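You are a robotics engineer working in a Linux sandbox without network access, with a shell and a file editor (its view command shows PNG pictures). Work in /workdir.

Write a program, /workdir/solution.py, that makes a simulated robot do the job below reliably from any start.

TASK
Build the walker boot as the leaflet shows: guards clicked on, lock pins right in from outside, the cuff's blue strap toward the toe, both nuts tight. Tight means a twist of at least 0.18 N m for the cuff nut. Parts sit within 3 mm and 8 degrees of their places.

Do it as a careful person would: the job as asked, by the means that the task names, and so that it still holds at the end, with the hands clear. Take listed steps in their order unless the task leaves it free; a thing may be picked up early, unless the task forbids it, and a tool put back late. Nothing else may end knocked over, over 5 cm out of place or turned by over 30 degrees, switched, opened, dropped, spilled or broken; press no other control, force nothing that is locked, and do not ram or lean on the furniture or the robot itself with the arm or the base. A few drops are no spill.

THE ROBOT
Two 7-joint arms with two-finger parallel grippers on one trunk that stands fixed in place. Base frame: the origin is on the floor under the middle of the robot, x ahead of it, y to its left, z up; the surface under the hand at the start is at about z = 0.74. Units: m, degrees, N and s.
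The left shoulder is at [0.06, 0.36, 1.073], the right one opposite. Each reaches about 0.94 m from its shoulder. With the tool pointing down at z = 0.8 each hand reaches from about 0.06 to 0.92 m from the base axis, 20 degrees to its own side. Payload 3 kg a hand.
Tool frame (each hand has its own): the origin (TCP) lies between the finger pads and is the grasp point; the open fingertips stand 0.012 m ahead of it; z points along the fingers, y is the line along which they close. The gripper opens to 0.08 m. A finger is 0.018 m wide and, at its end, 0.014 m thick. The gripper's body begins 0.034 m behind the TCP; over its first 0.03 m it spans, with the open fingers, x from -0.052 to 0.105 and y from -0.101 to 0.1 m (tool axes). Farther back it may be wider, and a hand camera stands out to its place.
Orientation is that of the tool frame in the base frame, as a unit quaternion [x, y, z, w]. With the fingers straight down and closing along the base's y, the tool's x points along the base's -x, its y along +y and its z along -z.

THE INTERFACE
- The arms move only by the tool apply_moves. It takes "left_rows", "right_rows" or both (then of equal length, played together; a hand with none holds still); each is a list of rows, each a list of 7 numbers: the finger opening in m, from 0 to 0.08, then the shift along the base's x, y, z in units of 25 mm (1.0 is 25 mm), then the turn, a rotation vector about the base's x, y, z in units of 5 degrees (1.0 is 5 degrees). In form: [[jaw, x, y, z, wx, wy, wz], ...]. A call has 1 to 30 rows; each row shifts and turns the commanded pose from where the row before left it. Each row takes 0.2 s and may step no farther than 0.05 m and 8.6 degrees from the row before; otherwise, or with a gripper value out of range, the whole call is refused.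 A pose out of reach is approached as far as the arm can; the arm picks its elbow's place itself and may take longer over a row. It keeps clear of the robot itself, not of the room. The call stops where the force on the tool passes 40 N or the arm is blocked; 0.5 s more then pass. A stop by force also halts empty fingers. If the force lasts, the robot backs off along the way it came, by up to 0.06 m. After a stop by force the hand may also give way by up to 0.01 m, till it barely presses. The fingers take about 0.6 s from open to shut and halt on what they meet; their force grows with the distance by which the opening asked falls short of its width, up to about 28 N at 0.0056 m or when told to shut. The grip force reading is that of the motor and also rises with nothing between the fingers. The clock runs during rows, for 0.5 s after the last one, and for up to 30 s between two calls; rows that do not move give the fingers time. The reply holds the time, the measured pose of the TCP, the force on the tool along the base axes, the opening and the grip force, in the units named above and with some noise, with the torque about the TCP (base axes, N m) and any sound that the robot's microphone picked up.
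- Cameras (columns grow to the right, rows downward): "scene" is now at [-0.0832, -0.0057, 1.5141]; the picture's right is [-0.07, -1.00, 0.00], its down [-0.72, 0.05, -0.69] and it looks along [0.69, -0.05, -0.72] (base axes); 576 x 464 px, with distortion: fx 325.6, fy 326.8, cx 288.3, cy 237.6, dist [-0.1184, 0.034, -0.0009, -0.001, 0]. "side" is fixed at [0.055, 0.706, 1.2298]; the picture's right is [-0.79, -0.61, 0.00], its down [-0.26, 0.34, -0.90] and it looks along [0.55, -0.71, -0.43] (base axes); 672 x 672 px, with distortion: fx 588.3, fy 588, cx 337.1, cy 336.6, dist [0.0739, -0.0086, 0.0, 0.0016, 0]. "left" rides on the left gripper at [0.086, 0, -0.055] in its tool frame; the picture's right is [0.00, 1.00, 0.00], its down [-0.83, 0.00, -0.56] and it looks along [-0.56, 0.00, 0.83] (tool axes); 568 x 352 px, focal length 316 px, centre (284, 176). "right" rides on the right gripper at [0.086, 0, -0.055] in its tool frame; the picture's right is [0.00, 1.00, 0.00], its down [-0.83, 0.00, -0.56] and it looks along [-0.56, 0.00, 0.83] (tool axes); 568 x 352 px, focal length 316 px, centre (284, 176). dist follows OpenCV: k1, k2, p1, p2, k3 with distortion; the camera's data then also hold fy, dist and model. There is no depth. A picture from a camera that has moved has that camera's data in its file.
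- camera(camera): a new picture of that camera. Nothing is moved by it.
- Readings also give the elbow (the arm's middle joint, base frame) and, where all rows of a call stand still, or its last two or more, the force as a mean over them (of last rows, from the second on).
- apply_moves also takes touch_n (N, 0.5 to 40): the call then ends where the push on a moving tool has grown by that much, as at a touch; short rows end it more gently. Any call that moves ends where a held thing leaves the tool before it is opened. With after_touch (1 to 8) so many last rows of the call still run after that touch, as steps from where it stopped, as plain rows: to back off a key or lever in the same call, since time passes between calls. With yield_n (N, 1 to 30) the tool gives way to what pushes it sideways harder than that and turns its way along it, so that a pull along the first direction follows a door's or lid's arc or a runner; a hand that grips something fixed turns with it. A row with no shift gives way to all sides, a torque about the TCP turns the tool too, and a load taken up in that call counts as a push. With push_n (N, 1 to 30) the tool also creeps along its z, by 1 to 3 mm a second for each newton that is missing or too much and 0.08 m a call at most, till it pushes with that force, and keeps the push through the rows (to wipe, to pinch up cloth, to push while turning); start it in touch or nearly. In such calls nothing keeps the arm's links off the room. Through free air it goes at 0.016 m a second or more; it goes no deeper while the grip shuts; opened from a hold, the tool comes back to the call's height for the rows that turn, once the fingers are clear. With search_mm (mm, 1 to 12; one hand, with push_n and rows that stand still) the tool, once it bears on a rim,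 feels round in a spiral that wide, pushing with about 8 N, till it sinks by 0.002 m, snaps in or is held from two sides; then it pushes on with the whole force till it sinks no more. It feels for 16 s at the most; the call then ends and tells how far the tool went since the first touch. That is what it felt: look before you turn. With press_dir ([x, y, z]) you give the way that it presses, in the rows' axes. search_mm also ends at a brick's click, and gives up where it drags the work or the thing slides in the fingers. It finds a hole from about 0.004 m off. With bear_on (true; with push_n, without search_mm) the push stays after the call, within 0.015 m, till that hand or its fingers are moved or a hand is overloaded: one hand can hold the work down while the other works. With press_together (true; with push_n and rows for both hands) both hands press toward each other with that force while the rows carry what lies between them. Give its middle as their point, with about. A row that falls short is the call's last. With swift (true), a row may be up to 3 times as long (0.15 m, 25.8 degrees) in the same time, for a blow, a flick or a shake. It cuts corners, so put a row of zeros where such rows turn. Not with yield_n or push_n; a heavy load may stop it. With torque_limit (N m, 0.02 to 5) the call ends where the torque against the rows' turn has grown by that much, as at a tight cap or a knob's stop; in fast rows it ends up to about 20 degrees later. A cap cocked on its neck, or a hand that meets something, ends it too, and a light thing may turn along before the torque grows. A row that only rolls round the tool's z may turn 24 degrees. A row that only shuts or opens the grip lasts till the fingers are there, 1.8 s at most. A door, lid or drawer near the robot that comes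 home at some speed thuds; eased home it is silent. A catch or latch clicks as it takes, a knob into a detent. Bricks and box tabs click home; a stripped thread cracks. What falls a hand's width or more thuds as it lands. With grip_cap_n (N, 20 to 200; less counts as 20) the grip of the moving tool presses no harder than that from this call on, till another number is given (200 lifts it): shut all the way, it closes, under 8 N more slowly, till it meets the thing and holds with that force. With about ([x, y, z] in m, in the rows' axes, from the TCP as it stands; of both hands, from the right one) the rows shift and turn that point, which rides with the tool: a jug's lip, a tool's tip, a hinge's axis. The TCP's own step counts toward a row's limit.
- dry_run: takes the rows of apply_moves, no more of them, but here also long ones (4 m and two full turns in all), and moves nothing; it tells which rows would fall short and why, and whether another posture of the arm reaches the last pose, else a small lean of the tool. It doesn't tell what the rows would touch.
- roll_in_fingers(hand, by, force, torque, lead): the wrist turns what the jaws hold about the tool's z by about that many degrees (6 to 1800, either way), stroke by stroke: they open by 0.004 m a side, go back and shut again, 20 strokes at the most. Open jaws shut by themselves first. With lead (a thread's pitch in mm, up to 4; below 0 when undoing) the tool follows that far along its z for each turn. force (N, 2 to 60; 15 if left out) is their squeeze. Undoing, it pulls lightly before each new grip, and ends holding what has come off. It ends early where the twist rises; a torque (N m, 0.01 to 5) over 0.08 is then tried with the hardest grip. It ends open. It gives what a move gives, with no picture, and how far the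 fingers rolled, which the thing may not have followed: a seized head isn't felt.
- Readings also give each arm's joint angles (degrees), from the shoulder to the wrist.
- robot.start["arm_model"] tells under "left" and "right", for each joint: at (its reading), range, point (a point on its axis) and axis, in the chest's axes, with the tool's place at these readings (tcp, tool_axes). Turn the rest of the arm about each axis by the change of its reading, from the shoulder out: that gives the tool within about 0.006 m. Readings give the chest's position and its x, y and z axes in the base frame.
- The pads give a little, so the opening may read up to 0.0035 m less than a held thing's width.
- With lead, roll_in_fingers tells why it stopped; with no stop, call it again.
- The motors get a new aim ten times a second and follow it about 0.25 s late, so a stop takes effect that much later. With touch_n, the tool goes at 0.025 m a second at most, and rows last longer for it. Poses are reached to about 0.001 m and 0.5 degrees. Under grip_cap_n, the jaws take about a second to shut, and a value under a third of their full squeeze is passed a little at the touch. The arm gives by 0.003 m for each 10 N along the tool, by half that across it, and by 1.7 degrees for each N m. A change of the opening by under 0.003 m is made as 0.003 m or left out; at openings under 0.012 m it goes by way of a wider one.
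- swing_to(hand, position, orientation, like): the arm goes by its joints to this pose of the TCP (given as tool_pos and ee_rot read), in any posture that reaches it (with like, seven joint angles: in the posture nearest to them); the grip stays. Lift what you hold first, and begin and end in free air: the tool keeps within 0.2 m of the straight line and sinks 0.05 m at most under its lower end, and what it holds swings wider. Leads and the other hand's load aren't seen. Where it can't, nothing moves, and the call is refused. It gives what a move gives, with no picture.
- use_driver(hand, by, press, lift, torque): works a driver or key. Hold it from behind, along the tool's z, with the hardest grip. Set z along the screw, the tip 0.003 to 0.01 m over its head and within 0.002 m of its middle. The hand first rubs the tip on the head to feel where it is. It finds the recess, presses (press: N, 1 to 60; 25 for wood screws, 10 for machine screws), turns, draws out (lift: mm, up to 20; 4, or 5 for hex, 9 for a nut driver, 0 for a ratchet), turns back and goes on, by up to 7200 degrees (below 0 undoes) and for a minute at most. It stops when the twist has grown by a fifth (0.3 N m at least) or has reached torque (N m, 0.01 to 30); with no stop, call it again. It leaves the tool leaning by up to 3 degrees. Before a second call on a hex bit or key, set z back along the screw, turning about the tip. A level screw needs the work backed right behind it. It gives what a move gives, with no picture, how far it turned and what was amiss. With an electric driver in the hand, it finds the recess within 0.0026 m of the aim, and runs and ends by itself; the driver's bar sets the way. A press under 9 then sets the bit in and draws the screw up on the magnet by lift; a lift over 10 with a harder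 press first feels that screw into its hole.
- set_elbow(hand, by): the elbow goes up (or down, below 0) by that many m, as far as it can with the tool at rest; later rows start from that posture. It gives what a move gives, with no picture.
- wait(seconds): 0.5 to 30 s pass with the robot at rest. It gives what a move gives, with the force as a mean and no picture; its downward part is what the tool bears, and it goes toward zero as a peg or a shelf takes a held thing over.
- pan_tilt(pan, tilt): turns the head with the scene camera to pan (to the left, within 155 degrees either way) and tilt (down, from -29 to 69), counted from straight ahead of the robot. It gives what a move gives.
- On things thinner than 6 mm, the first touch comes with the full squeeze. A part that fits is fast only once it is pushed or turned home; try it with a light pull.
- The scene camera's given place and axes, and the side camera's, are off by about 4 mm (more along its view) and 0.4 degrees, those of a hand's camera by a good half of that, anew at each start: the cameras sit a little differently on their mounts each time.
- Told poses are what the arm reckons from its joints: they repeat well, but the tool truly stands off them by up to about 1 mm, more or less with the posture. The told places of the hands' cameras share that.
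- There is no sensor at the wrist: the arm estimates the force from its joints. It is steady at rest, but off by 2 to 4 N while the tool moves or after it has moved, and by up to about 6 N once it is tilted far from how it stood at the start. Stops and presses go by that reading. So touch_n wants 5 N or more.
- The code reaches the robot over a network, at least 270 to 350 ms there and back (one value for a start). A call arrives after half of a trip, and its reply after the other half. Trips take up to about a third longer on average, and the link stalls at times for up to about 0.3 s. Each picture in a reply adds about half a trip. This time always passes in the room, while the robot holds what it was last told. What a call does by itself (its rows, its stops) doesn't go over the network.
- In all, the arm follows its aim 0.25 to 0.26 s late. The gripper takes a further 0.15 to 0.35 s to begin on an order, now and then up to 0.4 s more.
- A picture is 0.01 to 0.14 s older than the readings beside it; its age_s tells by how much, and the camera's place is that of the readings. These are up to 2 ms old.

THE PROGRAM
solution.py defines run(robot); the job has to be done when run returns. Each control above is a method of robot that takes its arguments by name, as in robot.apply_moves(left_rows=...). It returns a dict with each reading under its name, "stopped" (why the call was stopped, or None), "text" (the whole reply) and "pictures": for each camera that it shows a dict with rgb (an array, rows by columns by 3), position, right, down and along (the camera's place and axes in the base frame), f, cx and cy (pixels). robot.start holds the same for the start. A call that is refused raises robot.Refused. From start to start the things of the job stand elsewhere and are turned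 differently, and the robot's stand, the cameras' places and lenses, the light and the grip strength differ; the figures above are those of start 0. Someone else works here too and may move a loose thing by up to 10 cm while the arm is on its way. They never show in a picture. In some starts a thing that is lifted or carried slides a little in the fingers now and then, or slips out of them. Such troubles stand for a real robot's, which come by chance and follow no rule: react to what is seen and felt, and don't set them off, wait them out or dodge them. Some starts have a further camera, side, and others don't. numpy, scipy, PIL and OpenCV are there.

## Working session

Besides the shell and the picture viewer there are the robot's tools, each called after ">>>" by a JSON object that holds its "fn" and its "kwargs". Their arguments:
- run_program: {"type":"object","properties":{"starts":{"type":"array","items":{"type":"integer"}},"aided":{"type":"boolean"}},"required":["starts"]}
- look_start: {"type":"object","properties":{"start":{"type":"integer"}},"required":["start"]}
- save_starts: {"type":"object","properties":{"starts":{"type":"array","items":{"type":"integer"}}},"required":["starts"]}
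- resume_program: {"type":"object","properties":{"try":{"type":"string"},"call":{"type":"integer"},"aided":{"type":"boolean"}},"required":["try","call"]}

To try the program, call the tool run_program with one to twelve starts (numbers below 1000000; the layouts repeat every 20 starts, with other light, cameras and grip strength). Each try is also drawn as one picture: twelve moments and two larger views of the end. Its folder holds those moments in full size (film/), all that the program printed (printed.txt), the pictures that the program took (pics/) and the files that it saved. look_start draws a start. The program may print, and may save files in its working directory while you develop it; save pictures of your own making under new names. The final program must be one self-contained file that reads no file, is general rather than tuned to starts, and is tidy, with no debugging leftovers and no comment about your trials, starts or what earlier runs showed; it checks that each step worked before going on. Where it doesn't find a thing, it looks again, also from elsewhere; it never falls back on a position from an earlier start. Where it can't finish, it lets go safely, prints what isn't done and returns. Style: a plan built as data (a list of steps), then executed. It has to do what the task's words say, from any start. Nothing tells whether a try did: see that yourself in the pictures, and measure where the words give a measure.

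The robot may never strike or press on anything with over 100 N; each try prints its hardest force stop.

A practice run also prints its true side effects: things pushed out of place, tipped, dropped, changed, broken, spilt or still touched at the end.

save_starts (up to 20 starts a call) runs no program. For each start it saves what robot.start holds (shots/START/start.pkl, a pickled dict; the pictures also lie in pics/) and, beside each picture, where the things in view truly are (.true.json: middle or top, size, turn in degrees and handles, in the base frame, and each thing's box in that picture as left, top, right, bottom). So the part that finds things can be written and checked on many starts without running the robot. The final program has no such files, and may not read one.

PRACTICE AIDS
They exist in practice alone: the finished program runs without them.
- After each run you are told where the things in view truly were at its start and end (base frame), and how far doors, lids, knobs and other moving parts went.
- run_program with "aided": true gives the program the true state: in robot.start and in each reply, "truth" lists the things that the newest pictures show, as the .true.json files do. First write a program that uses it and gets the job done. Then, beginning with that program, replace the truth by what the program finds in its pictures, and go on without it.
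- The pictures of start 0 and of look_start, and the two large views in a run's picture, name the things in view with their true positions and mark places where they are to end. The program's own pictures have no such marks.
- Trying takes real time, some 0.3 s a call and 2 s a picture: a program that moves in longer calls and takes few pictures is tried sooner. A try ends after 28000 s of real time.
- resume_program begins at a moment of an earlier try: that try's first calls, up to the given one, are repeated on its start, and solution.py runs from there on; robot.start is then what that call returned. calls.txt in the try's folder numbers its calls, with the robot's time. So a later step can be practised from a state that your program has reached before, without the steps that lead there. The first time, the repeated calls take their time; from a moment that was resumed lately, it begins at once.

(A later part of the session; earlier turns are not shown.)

```bash
cd /workdir && ls && wc -l src/* && cat mkcore.sh mk.sh m5.py && cat src/a_base.py src/b_shape.py
```

```text
chk.py
core.py
dbg
dev_head.py
dry.py
ev.py
ex1.py
ex2.py
ex3.py
ex4.py
ex5.py
g1.pkl
g1.py
g2.pkl
g2.py
geofit.py
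hv.py
lib0.py
lo.sh
m1.py
m2.py
m3.py
m4.py
m5.py
m6.py
m7.py
mk.sh
mkcore.sh
models_p.py
mont.py
pics
rect.py
runs
sh.py
shots
solution.py
src
src_ctx3
src_ctx5a
start0
t1.py
t2.py
t3.py
t4.py
t5.py
t6.py
t7.py
t8.py
t9.py
tr.py
tr2.py
tro.py
v
  109 src/a_base.py
  168 src/b_shape.py
  100 src/c_models.py
  298 src/d_vision.py
   89 src/e_arm.py
  142 src/f_hand.py
  151 src/g_parts.py
  336 src/h_bench.py
  404 src/i_build.py
   21 src/j_plan.py
 1818 total
#!/bin/sh
cd /workdir
cat src/a_*.py dev_head.py src/[b-z]_*.py > core.py
#!/bin/sh
# dev build: core + given main file
cd /workdir; sh mkcore.sh; cat core.py $1 > solution.py; python3 -c "import ast;ast.parse(open('solution.py').read())"


def run(robot):
    robot = Spy(robot)
    b = Builder(robot)
    k = -1
    try:
        b.survey()
        for k, step in list(enumerate(PLAN))[:LAST]:
            checkpoint(b, k)
            log('==', step.name)
            b.do(step)
        checkpoint(b, k + 1)
    except Exception as e:
        import traceback
        log(traceback.format_exc()); print('END at', k, repr(e)[:100])
        checkpoint(b, 'end')
        return
    for h in b.hands: b.park(h)
LAST = 13
"""Builds the walker boot with two arms.

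Lengths are in mm and angles in degrees, except in the calls to the robot.
A pose is a 4 x 4 matrix. The frame of a part is the one it has in the finished
boot: x across the boot, y toward the heel, z up.
"""
from contextlib import suppress
from dataclasses import dataclass, field
from functools import cache, cached_property
from itertools import islice, product

import cv2
import numpy as np
from scipy.ndimage import maximum_filter1d
from scipy.spatial import cKDTree
from scipy.spatial.transform import Rotation

X, Y, Z = np.eye(3)


# ---------------------------------------------------------------- poses

def unit(v):
    v = np.asarray(v, float)
    return v / np.maximum(np.linalg.norm(v, axis=-1, keepdims=True), 1e-12)


def pose(rotation=None, position=(0, 0, 0)):
    T = np.eye(4)
    if rotation is not None:
        T[:3, :3] = rotation
    T[:3, 3] = position
    return T


def shift(x=0.0, y=0.0, z=0.0):
    return pose(None, (x, y, z))


def turn(axis, angle):
    return pose(Rotation.from_rotvec(unit(axis) * angle, degrees=True).as_matrix())


def frame(position, y_axis, z_axis):
    """The pose at `position` with the given z, and y as near the given one as can be."""
    z = unit(z_axis)
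    x = unit(np.cross(y_axis, z))
    return pose(np.column_stack([x, np.cross(z, x), z]), position)


def inv(T):
    return pose(T[:3, :3].T, -T[:3, :3].T @ T[:3, 3])


def apply(T, points):
    return np.asarray(points, float) @ T[:3, :3].T + T[:3, 3]


def twist(v):
    """The pose of a shift v[:3] and a rotation vector v[3:]."""
    return pose(Rotation.from_rotvec(v[3:], degrees=True).as_matrix(), v[:3])


def untwist(T):
    return np.r_[T[:3, 3], Rotation.from_matrix(T[:3, :3]).as_rotvec(degrees=True)]


def gap(A, B):
    """Distance and angle between two poses."""
    v = untwist(inv(A) @ B)
    return float(np.linalg.norm(v[:3])), float(np.linalg.norm(v[3:]))


def angle_between(a, b):
    return float(np.degrees(np.arccos(np.clip(unit(a) @ unit(b), -1, 1))))


def heading(v):
    return float(np.degrees(np.arctan2(v[1], v[0])))


def wrap(angle):
    return (angle + 180) % 360 - 180


def raised(T, height):
    return shift(z=height) @ T


def backed(tool, distance):
    return tool @ shift(z=-distance)


def line(A, B, step, turn_step):
    """Poses that lead straight from A to B, without A."""
    distance, angle = gap(A, B)
    n = max(1, int(np.ceil(distance / step)), int(np.ceil(angle / turn_step)))
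    change = untwist(inv(A) @ B)
    return [A @ twist(change * (k + 1) / n) for k in range(n)]


class Trouble(Exception):
    """Something did not go as planned; the step is tried again."""


class Hopeless(Exception):
    """The job can't be finished."""


# ---------------------------------------------------------------- shapes

def arc(cx, cy, radius, start, end, pieces):
    a = np.radians(np.linspace(start, end, pieces + 1))
    return np.column_stack([cx + radius * np.cos(a), cy + radius * np.sin(a)])


def circle(cx, cy, radius, pieces=24):
    return arc(cx, cy, radius, 0, 360, pieces)[:-1]


def rectangle(cx, cy, width, length, corner=0.0, pieces=4):
    points = []
    for k, (sx, sy) in enumerate([(1, 1), (-1, 1), (-1, -1), (1, -1)]):
        x, y = cx + sx * (width / 2 - corner), cy + sy * (length / 2 - corner)
        points.append(arc(x, y, corner, 90 * k, 90 * k + 90, pieces) if corner else [[x, y]])
    return np.vstack(points)


def spread(length, step):
    """Evenly spread shares of a length, at most `step` apart."""
    n = max(1, int(np.ceil(length / step - 0.01)))
    return (np.arange(n) + 0.5) / n


ALONG_X = frame((0, 0, 0), Z, X)  # outline in (y, z), drawn out along x


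@dataclass
class Prism:
    """An anticlockwise outline drawn out from `low` to `high`; a flat one is a mark on a face."""
    outline: np.ndarray
    low: float
    high: float
    colour: str = ""
    frame: np.ndarray = field(default_factory=pose)
    rims: str = "both"  # which of its rims show as edges: both, high or low

    def rim(self, step):
        """Points along the outline, with its direction and outward normal at each."""
        sides = np.roll(self.outline, -1, 0) - self.outline
        shares = [spread(length, step) for length in np.linalg.norm(sides, axis=1)]
        side = np.repeat(np.arange(len(sides)), [len(s) for s in shares])
        along = np.column_stack([unit(sides[side]), np.zeros(len(side))])
        return self.outline[side] + sides[side] * np.concatenate(shares)[:, None], along, np.cross(along, Z)

    def edges(self, step):
        """Points on the edges: place, direction, the two faces' normals, and whether it is a crease."""
        xy, along, out = self.rim(step)
        rows = []
        for name, z, up in (("high", self.high, Z), ("low", self.low, -Z)):
            if self.rims in ("both", name):
                cap = np.tile(up, (len(xy), 1))
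                rows.append((np.column_stack([xy, np.full(len(xy), z)]), along, cap,
                             out if self.high > self.low else cap, np.ones(len(xy), bool)))
        after = self.rim(np.inf)[2]
        before = np.roll(after, 1, 0)
        for share in spread(self.high - self.low, step) if self.high > self.low else ():
            z = np.full(len(after), self.low + (self.high - self.low) * share)
            rows.append((np.column_stack([self.outline, z]), np.tile(Z, (len(z), 1)), before, after,
                         (before * after).sum(1) < 0.75))
        p, t, n1, n2, crease = (np.concatenate(c) for c in zip(*rows))
        R = self.frame[:3, :3].T
        return apply(self.frame, p), t @ R, n1 @ R, n2 @ R, crease

    def skin(self, step):
        """Points spread over the faces, and their normals."""
        lo, hi = self.outline.min(0), self.outline.max(0)
        axes = [lo[k] + (hi[k] - lo[k]) * spread(hi[k] - lo[k], step) for k in (0, 1)]
        xy = np.stack(np.meshgrid(*axes), -1).reshape(-1, 2)
        xy = xy[self.covers(xy)]
        rim, _, out = self.rim(step)
        layers = [(xy, self.high, np.tile(Z, (len(xy), 1))), (xy, self.low, np.tile(-Z, (len(xy), 1)))]
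        layers += [(rim, self.low + (self.high - self.low) * s, out) for s in spread(self.high - self.low, step)]
        points = np.vstack([np.column_stack([p, np.full(len(p), z)]) for p, z, _ in layers])
        return apply(self.frame, points), np.vstack([n for _, _, n in layers]) @ self.frame[:3, :3].T

    def covers(self, xy):
        a, b = self.outline, np.roll(self.outline, -1, 0)
        x, y = xy[:, :1], xy[:, 1:2]
        straddles = (a[:, 1] > y) != (b[:, 1] > y)
        rise = np.where(a[:, 1] == b[:, 1], 1.0, b[:, 1] - a[:, 1])
        return (straddles & (x < a[:, 0] + (y - a[:, 1]) * (b[:, 0] - a[:, 0]) / rise)).sum(1) % 2 == 1

    def hides(self, points, eye):
        """Which points this prism hides from the eye."""
        hidden = np.zeros(len(points), bool)
        if self.high <= self.low:
            return hidden
        back = inv(self.frame)
        p = apply(back, points)
        d = apply(back, eye) - p
        d[np.abs(d) < 1e-9] = 1e-9
        lo, hi = np.r_[self.outline.min(0), self.low], np.r_[self.outline.max(0), self.high]
        t0, t1 = (lo - p) / d, (hi - p) / d
        near = np.flatnonzero(np.maximum(np.minimum(t0, t1).max(1), 0) < np.minimum(np.maximum(t0, t1).min(1), 1))
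        if not len(near):
            return hidden
        p, d = p[near], d[near]
        a, e = self.outline, np.roll(self.outline, -1, 0) - self.outline
        det = d[:, :1] * e[:, 1] - d[:, 1:2] * e[:, 0]
        det[np.abs(det) < 1e-12] = 1e-12
        wx, wy = a[:, 0] - p[:, :1], a[:, 1] - p[:, 1:2]
        t, s = (wx * e[:, 1] - wy * e[:, 0]) / det, (wx * d[:, 1:2] - wy * d[:, :1]) / det
        z = p[:, 2:] + t * d[:, 2:]
        hit = ((t > 0) & (t < 1) & (s >= 0) & (s <= 1) & (z > self.low) & (z < self.high)).any(1)
        for level in (self.low, self.high):
            t = (level - p[:, 2]) / d[:, 2]
            hit |= (t > 0) & (t < 1) & self.covers(p[:, :2] + t[:, None] * d[:, :2])
        hidden[near] = hit
        return hidden


def mark(outline, level, facing=1, at=None):
    return Prism(outline, level, level, "", pose() if at is None else at, "high" if facing > 0 else "low")


class Shape:
    """A thing as a set of prisms, with points along its edges and over its faces."""

    def __init__(self, prisms, step=2.5):
        self.prisms = prisms
        columns = zip(*(p.edges(step) for p in prisms))
        self.points, self.tangents, self.normal1, self.normal2, self.crease = map(np.concatenate, columns)
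        skins = [(*p.skin(2 * step), p.colour) for p in prisms if p.high > p.low]
        self.skin, self.skin_normal = (np.vstack([s[k] for s in skins]) for k in (0, 1))
        self.skin_colour = np.concatenate([np.full(len(s[0]), s[2]) for s in skins])
        self.cloud = np.vstack([self.points[self.crease], self.skin])
        self.middle = (self.points.min(0) + self.points.max(0)) / 2
        self.radius = np.linalg.norm(self.points - self.middle, axis=1).max()

    def hides(self, points, eye):
        hidden = np.zeros(len(points), bool)
        ray = unit(eye - points)
        if len(points) and np.linalg.norm(np.cross(self.middle - points, ray), axis=1).min() < self.radius:
            for prism in self.prisms:
                hidden |= prism.hides(points, eye)
        return hidden

    def contains(self, points):
        inside = np.zeros(len(points), bool)
        for prism in self.prisms:
            p = apply(inv(prism.frame), points)
            level = (p[:, 2] > prism.low) & (p[:, 2] < prism.high)
            inside[level] |= prism.covers(p[level, :2])
        return inside

    def seen_from(self, eye):
        """Indices of the edge points that show from the eye."""
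        ray = unit(eye - self.points)
        front1, front2 = (self.normal1 * ray).sum(1), (self.normal2 * ray).sum(1)
        shows = np.where(self.crease, np.maximum(front1, front2) > 0.12, (front1 > 0) != (front2 > 0))
        i = np.flatnonzero(shows)
        lifted = self.points[i] + 0.2 * unit(self.normal1[i] + self.normal2[i]) + 0.3 * ray[i]
        return i[~self.hides(lifted, eye)]

    def faces_seen_from(self, eye):
        """Indices of the face points that show from the eye."""
        i = np.flatnonzero((self.skin_normal * unit(eye - self.skin)).sum(1) > 0.3)
        return i[~self.hides(self.skin[i] + 0.3 * self.skin_normal[i], eye)]


def overlap(shape, T, solids):
    """What share of a shape would be inside the table or the solids."""
    core = apply(T, shape.skin - 2 * shape.skin_normal)
    return np.any([core[:, 2] < TABLE] + [other.contains(apply(inv(U), core)) for other, U in solids], 0).mean()
```

```bash
cd /workdir && cat src/c_models.py src/d_vision.py
```

```text
# ---------------------------------------------------------------- the parts' shapes

TABLE = 740.0  # height of the table's top
BOARD = 8.0  # thickness of the two boards
BED = 28.0  # height of the sole's top
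HEEL_Y, TOE_Y = 90.0, -82.0  # centres of the sole's two round ends
TOWER_X, TOWER_Y, TOWER_TOP, TOWER_WIDTH = 56.0, 78.0, 66.0, 21.4
PEGS = ((31, 124.2), (38.7, -117.3))  # one of each pair, at the heel and at the toe
PIN_Z, PIN_HEAD = 50.0, 14.8
BAR_LENGTH, STUD_TIP = 160.0, 178.0
SIDES = (-1, 1)


def sole_shape():
    def outline(heel, toe):
        a = np.degrees(np.arcsin((toe - heel) / (HEEL_Y - TOE_Y)))
        return np.vstack([arc(0, HEEL_Y, heel, a, 180 - a, 16), arc(0, TOE_Y, toe, 180 - a, 360 + a, 16)])

    prisms = [Prism(outline(51.8, 58.0), 6, 27.1, "dark", rims="high"), mark(outline(39.0, 45.1), 28.3)]
    prisms += [Prism(rectangle(0, y, 18, 30, 4, 3), 27.1, 30.6, "grey", rims="high") for y in (94, -49)]
    for s in SIDES:
        x = s * TOWER_X
        prisms += [Prism(rectangle(x, TOWER_Y, TOWER_WIDTH, 47.5), 18.6, TOWER_TOP, "dark"),
                   mark(rectangle(x, TOWER_Y, 8.6, 32.5), TOWER_TOP)]
        prisms += [mark(circle(TOWER_Y, PIN_Z, 3.2, 12), x + f * TOWER_WIDTH / 2, f, ALONG_X) for f in SIDES]
        prisms += [Prism(circle(s * px, py, 2.5, 10), 27.1, 35.5, "grey", rims="high") for px, py in PEGS]
    return Shape(prisms)


def wedge_shape(colour, ramp, lip, keyed):
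    body = np.vstack([arc(0, 4.1, 28.05, 0, 180, 16), [[-28.05, ramp], [28.05, ramp]]])
    slope = np.array([[lip, 0], [ramp, 0], [ramp, 10.3], [lip, 1.1]])
    prisms = [Prism(body, 0, 10.3, colour), Prism(slope, -28.05, 28.05, colour, ALONG_X)]
    if keyed:
        prisms.append(Prism(rectangle(0, 0, 17.6, 29.4, 4, 3), 10.3, 13.2, colour, rims="high"))
    return Shape(prisms)


def cushion_shape(width=56.2):
    return Shape([Prism(rectangle(0, 0, 56.2, 92, 20.4, 6) * [width / 56.2, 1], 0, 10, "grey")])


def guard_shape(outer, cut, height, toward):
    inner = outer - 12.1
    a, b = np.degrees(np.arcsin([cut / outer, cut / inner]))
    band = np.vstack([arc(0, 0, outer, a, 180 - a, 14), arc(0, 0, inner, 180 - b, b, 14)])
    x, y = PEGS[toward < 0]
    holes = [mark(circle(s * x, y - (HEEL_Y if toward > 0 else TOE_Y), 2.8, 12), 0, -1) for s in SIDES]
    return Shape([Prism(toward * band, 0, height, "grey"), *holes])


def upright_shape():
    prisms = [Prism(rectangle(0, 0, 7.8, 31.8), 1.2, BAR_LENGTH, "grey"),
              Prism(circle(0, 0, 2.95, 10), BAR_LENGTH, STUD_TIP - 1.2, "grey", rims="high"),
              Prism(circle(0, 72, 22.9, 32), -6, 6, "grey", ALONG_X)]
    for f in SIDES:
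        prisms += [mark(circle(0, 72, 18.1, 32), 8 * f, f, ALONG_X), mark(circle(0, 72, 4.4, 12), 8 * f, f, ALONG_X),
                   mark(circle(0, 22, 3.5, 12), 3.9 * f, f, ALONG_X)]
    return Shape(prisms)


def pin_shape():
    return Shape([Prism(arc(0, 0, 9.5, 22.5, 337.5, 7), 1.5 - PIN_HEAD, -1.5, "red", ALONG_X),
                  Prism(arc(0, 0, 7.9, 22.5, 337.5, 7), -PIN_HEAD, 0, "red", ALONG_X),
                  Prism(circle(0, 0, 2.9, 10), 0, 20.7, "grey", ALONG_X, "none"),
                  Prism(circle(0, 0, 1.5, 10), 20.7, 23.1, "grey", ALONG_X, "high")], 1.5)


def nut_shape():
    return Shape([Prism(circle(0, 0, 12.5), 7, 18.8, "red"), mark(circle(0, 0, 3.4, 12), 18.8),
                  Prism(circle(0, 0, 6.7, 12), 0, 7, "grey", rims="low"), mark(circle(0, 0, 3.2, 12), 0, -1)], 1.5)


def cuff_shape():
    def ring(outer, inner, start, end):
        return np.vstack([arc(0, 0, outer, start, end, 22), arc(0, 0, inner, end, start, 22)])

    prisms = [Prism(ring(49.9, 44, -18.8, 198.8), 0, 39.8, "dark"), Prism(ring(49.9, 44, 198.8, 341.2), 0, 31.7, "blue"),
              Prism(ring(44, 42, -14, 194), 2.2, 37.7, "grey")]
    for s in SIDES:
        hole = circle(s * TOWER_X, 0, 4, 12)
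        prisms += [Prism(rectangle(s * 56.5, 0, 24.8, 27.8, 3.8, 3), 40, 44.8, "dark"),
                   mark(hole, 44.8), mark(hole, 40, -1)]
    return Shape(prisms)


def board_shape():
    return Shape([Prism(rectangle(0, 0, 268, 270), 0, BOARD, "wood", rims="high")], 5)


def leaflet_shape():
    lean = shift(z=2.6) @ turn(X, 62)
    panels = [(x, y, 101.5) for x in (-152.3, -50.8, 50.8, 152.3) for y in (140, 228)]
    panels += [(-152.3, 52, 101.5), (-27, 52, 149), (125.2, 52, 155.5)]
    drawings = [(-150, 222, 60, 24), (-24, 45, 36, 36), (100, 50, 60, 34), (52, 205, 50, 24), (150, 205, 50, 24)]
    return Shape([Prism(rectangle(0, 148.5, 420, 297), -3, 0, "paper", lean, "high")]
                 + [mark(rectangle(x, y, width, 88), 0, 1, lean) for x, y, width in panels]
                 + [Prism(rectangle(*box), 0, 0.6, "ink", lean, "none") for box in drawings], 6)


# ---------------------------------------------------------------- seeing

COLOURS = {  # against the table's white: log(red / green), log(blue / green), their tolerance, and the range of green
    "grey": (0.0, 0.02, 0.15, 0, 9), "dark": (0.0, 0.02, 0.22, 0, 0.75), "wood": (0.22, -0.34, 0.16, 0, 9),
    "blue": (-0.45, 0.48, 0.3, 0, 9), "green": (-0.48, -0.5, 0.27, 0, 9), "yellow": (0.17, -0.9, 0.3, 0, 9),
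    "red": (1.1, 0.0, 0.5, 0, 9), "paper": (0.03, -0.04, 0.1, 0.75, 9), "ink": (0.0, 0.0, 0.5, 0, 0.75)}

EDGE_SAMPLES, FACE_SAMPLES = 90, 36


def sample(image, uv, method=cv2.INTER_LINEAR):
    return cv2.remap(image, uv[..., 0].astype(np.float32), uv[..., 1].astype(np.float32), method)


def white_of(rgb):
    """The colour of the table in a picture that shows much of it."""
    pixels = cv2.resize(rgb, None, fx=0.25, fy=0.25, interpolation=cv2.INTER_AREA).reshape(-1, 3) + 1.0
    pixels = pixels[pixels.min(1) > np.percentile(pixels.min(1), 50)]
    tint = np.log(pixels[:, [0, 2]] / pixels[:, 1:2])
    crowd = (np.abs(tint[::8, None] - tint[None]).max(2) < 0.02).sum(1)
    return np.median(pixels[np.abs(tint - tint[::8][crowd.argmax()]).max(1) < 0.03], 0)


def camera_pose(picture):
    return frame(np.array(picture["position"]) * 1000, picture["down"], picture["along"])


class View:
    """A picture and its camera; `hands` are the shapes and poses of the hands in front of it."""

    def __init__(self, picture, white=None):
        rgb, self.f = picture["rgb"], picture["f"]
        self.centre = np.array([picture["cx"], picture["cy"]]) - 0.5
        if "dist" in picture:
            lens = np.array([[self.f, 0, self.centre[0]], [0, picture["fy"], self.centre[1]], [0, 0, 1]])
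            rgb = cv2.undistort(rgb, lens, np.array(picture["dist"]), None, lens * [[1] * 3, [1, self.f / picture["fy"], 1], [1] * 3])
        self.told = self.pose = camera_pose(picture)
        self.white = white_of(rgb) if white is None else white
        self.image = cv2.GaussianBlur(np.sqrt(rgb.astype(np.float32) * 128), (0, 0), 0.55)
        self.size = np.array(rgb.shape[1::-1])
        self.hands = []
        self.rgb = rgb
        self._likeness = {}

    def pixels(self, local):
        return self.f * local[..., :2] / np.maximum(local[..., 2:], 1.0) + self.centre

    def coarseness(self, local):
        """How many pixels count as one: close by, a shape's own errors outweigh the picture's."""
        return np.maximum(1, 0.6 * self.f / local[:, 2])

    def footprint(self, level):
        """Where the picture's corners lie on a level plane, as far as 2 m away."""
        corners = np.array([[0, 0], [1, 0], [0, 1], [1, 1]]) * self.size
        rays = unit(np.column_stack([(corners - self.centre) / self.f, np.ones(4)])) @ self.pose[:3, :3].T
        drop = self.pose[2, 3] - level
        return self.pose[:2, 3] + rays[:, :2] * drop / np.maximum(-rays[:, 2:], drop / 2000)

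    def shows(self, points, camera, blockers, border=2):
        """Which of these points lie in the picture with nothing in front of them."""
        local = apply(inv(camera), points)
        uv = self.pixels(local)
        ok = (local[:, 2] > 30) & (uv > border).all(1) & (uv < self.size - 1 - border).all(1)
        for shape, T in self.hands + blockers:
            back = inv(T)
            ok[ok] = ~shape.hides(apply(back, points[ok]), apply(back, camera[:3, 3]))
        return ok

    def free_of(self, solids):
        """A picture that is 0 where the solids show and 1 elsewhere."""
        free = np.ones(self.size[::-1], np.uint8)
        for shape, T in solids + self.hands:
            for prism in shape.prisms:
                M = inv(self.pose) @ T @ prism.frame
                rims = [apply(M, np.insert(prism.outline, 2, z, 1)) for z in (prism.low, prism.high)]
                if min(rim[:, 2].min() for rim in rims) > 5:
                    low, high = (self.pixels(rim).round().astype(np.int32) for rim in rims)
                    for polygon in (low, high, *np.stack([low, high, np.roll(high, 1, 0), np.roll(low, 1, 0)], 1)):
                        cv2.fillPoly(free, [polygon], 0)
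        return cv2.erode(free, np.ones((3, 3))).astype(np.float32)

    def free_of_edges(self, solids):
        """A picture that is 0 along the solids' edges and 1 elsewhere."""
        free = self.free_of([])
        for shape, T in solids:
            local = apply(inv(self.pose) @ T, shape.points[shape.seen_from(apply(inv(T), self.pose[:3, 3]))])
            for u, v in self.pixels(local[local[:, 2] > 30]).round().astype(int):
                cv2.circle(free, (int(u), int(v)), 1, 0, -1)
        return free

    def likeness(self, colour):
        """For each pixel, how well it has that colour, from 0 to 1."""
        if colour not in self._likeness:
            rgb = (cv2.GaussianBlur(self.rgb.astype(np.float32), (0, 0), 0.8) + 6) / (self.white + 6).astype(np.float32)
            a, b, tolerance, low, high = COLOURS[colour]
            off = np.hypot(np.log(rgb[..., 0] / rgb[..., 1]) - a, np.log(rgb[..., 2] / rgb[..., 1]) - b)
            bright = np.clip(0.5 + 5 * np.minimum(rgb[..., 1] - (low or -1), high - rgb[..., 1]), 0, 1)
            like = np.clip(2 - 1.3 * off / tolerance, 0, 1) * bright
            self._likeness[colour] = like.astype(np.float32)
        return self._likeness[colour]

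    def edges_near(self, shape, T, camera, blockers, reach):
        """Looks across each visible edge point of a shape for the picture's edge.

        Gives the points, the edge's normal in the picture, the pixel found and a weight (0 for none).
        """
        M = inv(camera) @ T
        i = shape.seen_from(inv(M)[:3, 3])
        i = i[self.shows(apply(T, shape.points[i]), camera, blockers)]
        local = apply(M, shape.points[i])
        uv = self.pixels(local)
        along = self.pixels(local + shape.tangents[i] @ M[:3, :3].T) - uv
        keep = np.linalg.norm(along, axis=1) > 0.2 * self.f / local[:, 2]
        i, uv, along = i[keep], uv[keep], unit(along[keep])
        normal = along[:, ::-1] * [1, -1]
        if not len(i):
            return shape.points[i], normal, uv, np.zeros(0)
        reach = round(reach * np.median(self.coarseness(local)))
        steps = np.arange(-reach - 1, reach + 1.01, 0.5)
        line = uv[:, None] + normal[:, None] * steps[None, :, None]
        lines = [sample(self.image, line + side * along[:, None], cv2.INTER_CUBIC) for side in (-1.2, 0, 1.2)]
        mean = sum(lines) / 3
        slope = np.linalg.norm(mean[:, 2:] - mean[:, :-2], axis=2)
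        skew = np.linalg.norm(lines[2] - lines[0], axis=2)[:, 2:-2] / 2.4
        inside = ((line > 1) & (line < self.size - 2)).all(2)[:, 2:-2]
        top = slope[:, 1:-1]
        peak = (top >= slope[:, :-2]) & (top > slope[:, 2:]) & (top > 2.5) & (skew < 0.5 * top) & inside
        merit = peak * np.sqrt(np.minimum(top, 30)) * np.exp(-0.5 * (steps[2:-2] / (0.8 * reach)) ** 2)
        row, j = np.arange(len(i)), merit.argmax(1)
        a, b, c = slope[row, j], slope[row, j + 1], slope[row, j + 2]
        offset = steps[j + 2] + np.clip(0.25 * (a - c) / np.minimum(a - 2 * b + c, -1e-6), -0.5, 0.5)
        return shape.points[i], normal, uv + normal * offset[:, None], peak[row, j] * np.clip(b / 12, 0, 1)


@dataclass(eq=False)
class Slack:
    """The freedom of a pose in a fit: a shift and a turn about `pivot`, each likely within its sigma."""
    sigma: tuple
    pivot: np.ndarray = field(default_factory=pose)
    value: np.ndarray = field(default_factory=lambda: np.zeros(6))

    def motion(self):
        return self.pivot @ twist(self.value) @ inv(self.pivot)


@dataclass(eq=False)
class Match:
    """A shape being fitted to pictures, and how many of its edge points each picture should show and does show."""
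    shape: Shape
    guess: np.ndarray
    slack: Slack
    tally: dict = field(default_factory=dict)

    @classmethod
    def free(cls, shape, guess, sigma):
        return cls(shape, guess, Slack(sigma, shift(*apply(guess, shape.middle))))

    def share(self, *views):
        due, found = np.sum([self.tally[view] for view in views or self.tally], 0)
        return float(found / (due + 5))

    def evidence(self):
        """How many more of its edge points speak for it than against it."""
        return sum(2 * found - due for due, found in self.tally.values())

    @property
    def pose(self):
        return self.slack.motion() @ self.guess


def fit(matches, views, blockers=(), reaches=(6, 4, 3, 2, 2), cameras=None):
    """Moves the matches, and the cameras that have a slack, till the shapes' edges lie on the pictures' edges."""
    cameras = cameras or {}
    slacks = list(dict.fromkeys([m.slack for m in matches] + list(cameras.values())))
    columns = {s: slice(6 * k, 6 * k + 6) for k, s in enumerate(slacks)}
    firmness = 1 / np.concatenate([s.sigma for s in slacks]) ** 2
    for reach in reaches:
        slopes, misses, weights, owners = [], [], [], []
        for view in views:
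            camera = view.pose @ cameras[view].motion() if view in cameras else view.pose
            for m in matches:
                others = list(blockers) + [(o.shape, o.pose) for o in matches if o is not m]
                points, normal, found, weight = view.edges_near(m.shape, m.pose, camera, others, reach)
                world = apply(m.pose, points)
                local = apply(inv(camera), world)
                normal = normal / view.coarseness(local)[:, None]
                pull = view.f / local[:, 2:] * np.column_stack([normal, -(normal * local[:, :2]).sum(1) / local[:, 2]])
                J = np.zeros((len(points), len(firmness)))
                pivot = m.slack.pivot
                turned = pull @ camera[:3, :3].T @ pivot[:3, :3]
                arm = apply(inv(pivot), world) - m.slack.value[:3]
                J[:, columns[m.slack]] = np.hstack([turned, np.radians(np.cross(arm, turned))])
                if view in cameras:
                    J[:, columns[cameras[view]]] = -np.hstack([pull, np.radians(np.cross(local, pull))])
                slopes.append(J)
                misses.append(((view.pixels(local) - found) * normal).sum(1))
                weights.append(weight)
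                owners.append((m, view))
        J, miss, weight = np.vstack(slopes), np.concatenate(misses), np.concatenate(weights)
        value, step = np.concatenate([s.value for s in slacks]), np.zeros(len(firmness))
        for width in np.linspace(reach, max(0.7, reach / 3), 6):
            w = weight / (1 + ((miss + J @ step) / width) ** 2) ** 2
            step = -np.linalg.solve(J.T @ (J * w[:, None]) + np.diag(firmness), J.T @ (w * miss) + firmness * value)
        for s in slacks:
            s.value = s.value + step[columns[s]]
    hit = (weight > 0) & (np.abs(miss + J @ step) < 0.9)
    for (m, view), hits in zip(owners, np.split(hit, np.cumsum([len(w) for w in weights]))):
        m.tally[view] = len(hits), int(hits.sum())


def colour_share(shape, T, views, blockers=()):
    """How much of a shape's visible faces have their colour in the pictures (the worst colour counts half)."""
    found = {}
    for view in views:
        i = shape.faces_seen_from(apply(inv(T), view.pose[:3, 3]))
        i = i[view.shows(apply(T, shape.skin[i]), view.pose, list(blockers))]
        for colour in set(shape.skin_colour[i]):
            uv = view.pixels(apply(inv(view.pose) @ T, shape.skin[i[shape.skin_colour[i] == colour]]))
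            found.setdefault(colour, []).extend(sample(view.likeness(colour), uv[None])[0])
    if not found:
        return 0.0
    vivid = [np.mean(v) for colour, v in found.items() if colour not in ("grey", "dark") and len(v) > 5]
    overall = np.mean(np.concatenate(list(found.values())))
    return float((overall + min(vivid + [overall])) / 2)


def outline_of(shape, rest):
    """A shape that lies as `rest` does, seen from above: points on its edges and faces, and what shows at each."""
    eye = apply(inv(rest), apply(rest, shape.middle) + 2000 * Z)
    edge = shape.seen_from(eye)
    edge = edge[np.abs(shape.tangents[edge] @ rest[2, :3]) < 0.6]
    edge = edge[np.linspace(0, len(edge) - 1, EDGE_SAMPLES).astype(int)]
    face = shape.faces_seen_from(eye)
    groups = [face[shape.skin_colour[face] == colour] for colour in sorted(set(shape.skin_colour[face]))]
    face = np.concatenate([group[np.linspace(0, len(group) - 1, FACE_SAMPLES // len(groups)).astype(int)] for group in groups])
    directions = shape.tangents[edge] @ rest[:3, :3].T
    slants = np.degrees(np.arctan2(directions[:, 1], directions[:, 0])) + 90
    return apply(rest, np.vstack([shape.points[edge], shape.skin[face]])), slants, list(shape.skin_colour[face])


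def search(shape, rests, yaws, view, free, area, keep):
    """The likeliest poses of a shape that lies as one of `rests` does, anywhere in `area` (x0, x1, y0, y1).

    The `free` part of the picture is redrawn from above at the heights of the shape's
    edges, and the shape's outline and colours are slid over it at each yaw.
    """
    cell = float(np.clip(shape.radius / 28, 1.3, 4.0))
    pad = int(shape.radius / cell) + 2
    xs, ys = (np.arange(lo - pad * cell, hi + pad * cell, cell) for lo, hi in (area[:2], area[2:]))
    nx, ny = len(xs) - 2 * pad, len(ys) - 2 * pad
    top = apply(rests[0], shape.points)[:, 2].max()

    @cache
    def redrawn(level):
        to_camera = inv(view.pose).astype(np.float32)
        local = xs[:, None, None] * to_camera[:3, 0] + ys[:, None] * to_camera[:3, 1] + apply(to_camera, (top + 6 * level) * Z)
        uv = view.pixels(local)
        image = cv2.GaussianBlur(sample(view.image, uv), (0, 0), 0.7)
        gx, gy = cv2.Sobel(image, -1, 0, 1) / 8, cv2.Sobel(image, -1, 1, 0) / 8
        a, b = (gx * gx - gy * gy).sum(2), 2 * (gx * gy).sum(2)
        size = np.hypot(a, b) + 1e-6
        inside = cv2.erode(sample(free, uv), np.ones((3, 3)))
        return uv, inside, a / size, b / size, inside * size / (size + 16)

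    @cache
    def layer(level, feature):
        """How well each place shows a colour, or an edge in one of twelve directions."""
        uv, inside, a, b, strength = redrawn(level)
        if isinstance(feature, str):
            return sample(view.likeness(feature), uv) * inside * np.float32(0.4 / FACE_SAMPLES)
        twice = np.radians(feature * 30.0)
        agree = np.maximum(0, a * float(np.cos(twice)) + b * float(np.sin(twice))) ** 2
        return cv2.GaussianBlur(cv2.dilate(agree * strength, np.ones((3, 3))), (0, 0), 0.8) * np.float32(0.6 / EDGE_SAMPLES)

    peaks = []
    for rest in rests:
        rest = shift(*-apply(rest, shape.middle)[:2]) @ rest
        points, slants, colours = outline_of(shape, rest)
        levels = np.round((points[:, 2] - top) / 6).astype(int).tolist()
        for yaw in yaws:
            spin = turn(Z, yaw)
            offsets = (pad + np.round(apply(spin, points)[:, :2] / cell).astype(int)).tolist()
            features = (np.round((slants + yaw) / 15).astype(int) % 12).tolist() + colours
            score = np.zeros((nx, ny), np.float32)
            for (i, j), level, feature in zip(offsets, levels, features):
                score += layer(level, feature)[i:i + nx, j:j + ny]
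            i, j = np.nonzero((score >= cv2.dilate(score, np.ones((9, 9)))) & (score > 0.4))
            peaks += [(score[i[k], j[k]], shift(xs[i[k] + pad], ys[j[k] + pad]) @ spin @ rest)
                      for k in np.argsort(-score[i, j])[:3]]
    best = []
    for _, T in sorted(peaks, key=lambda peak: -peak[0]):
        if all(np.linalg.norm(apply(T - U, shape.middle)) > 8 * cell or gap(T, U)[1] > 25 for U in best):
            best.append(T)
            if len(best) == keep:
                break
    return best
```

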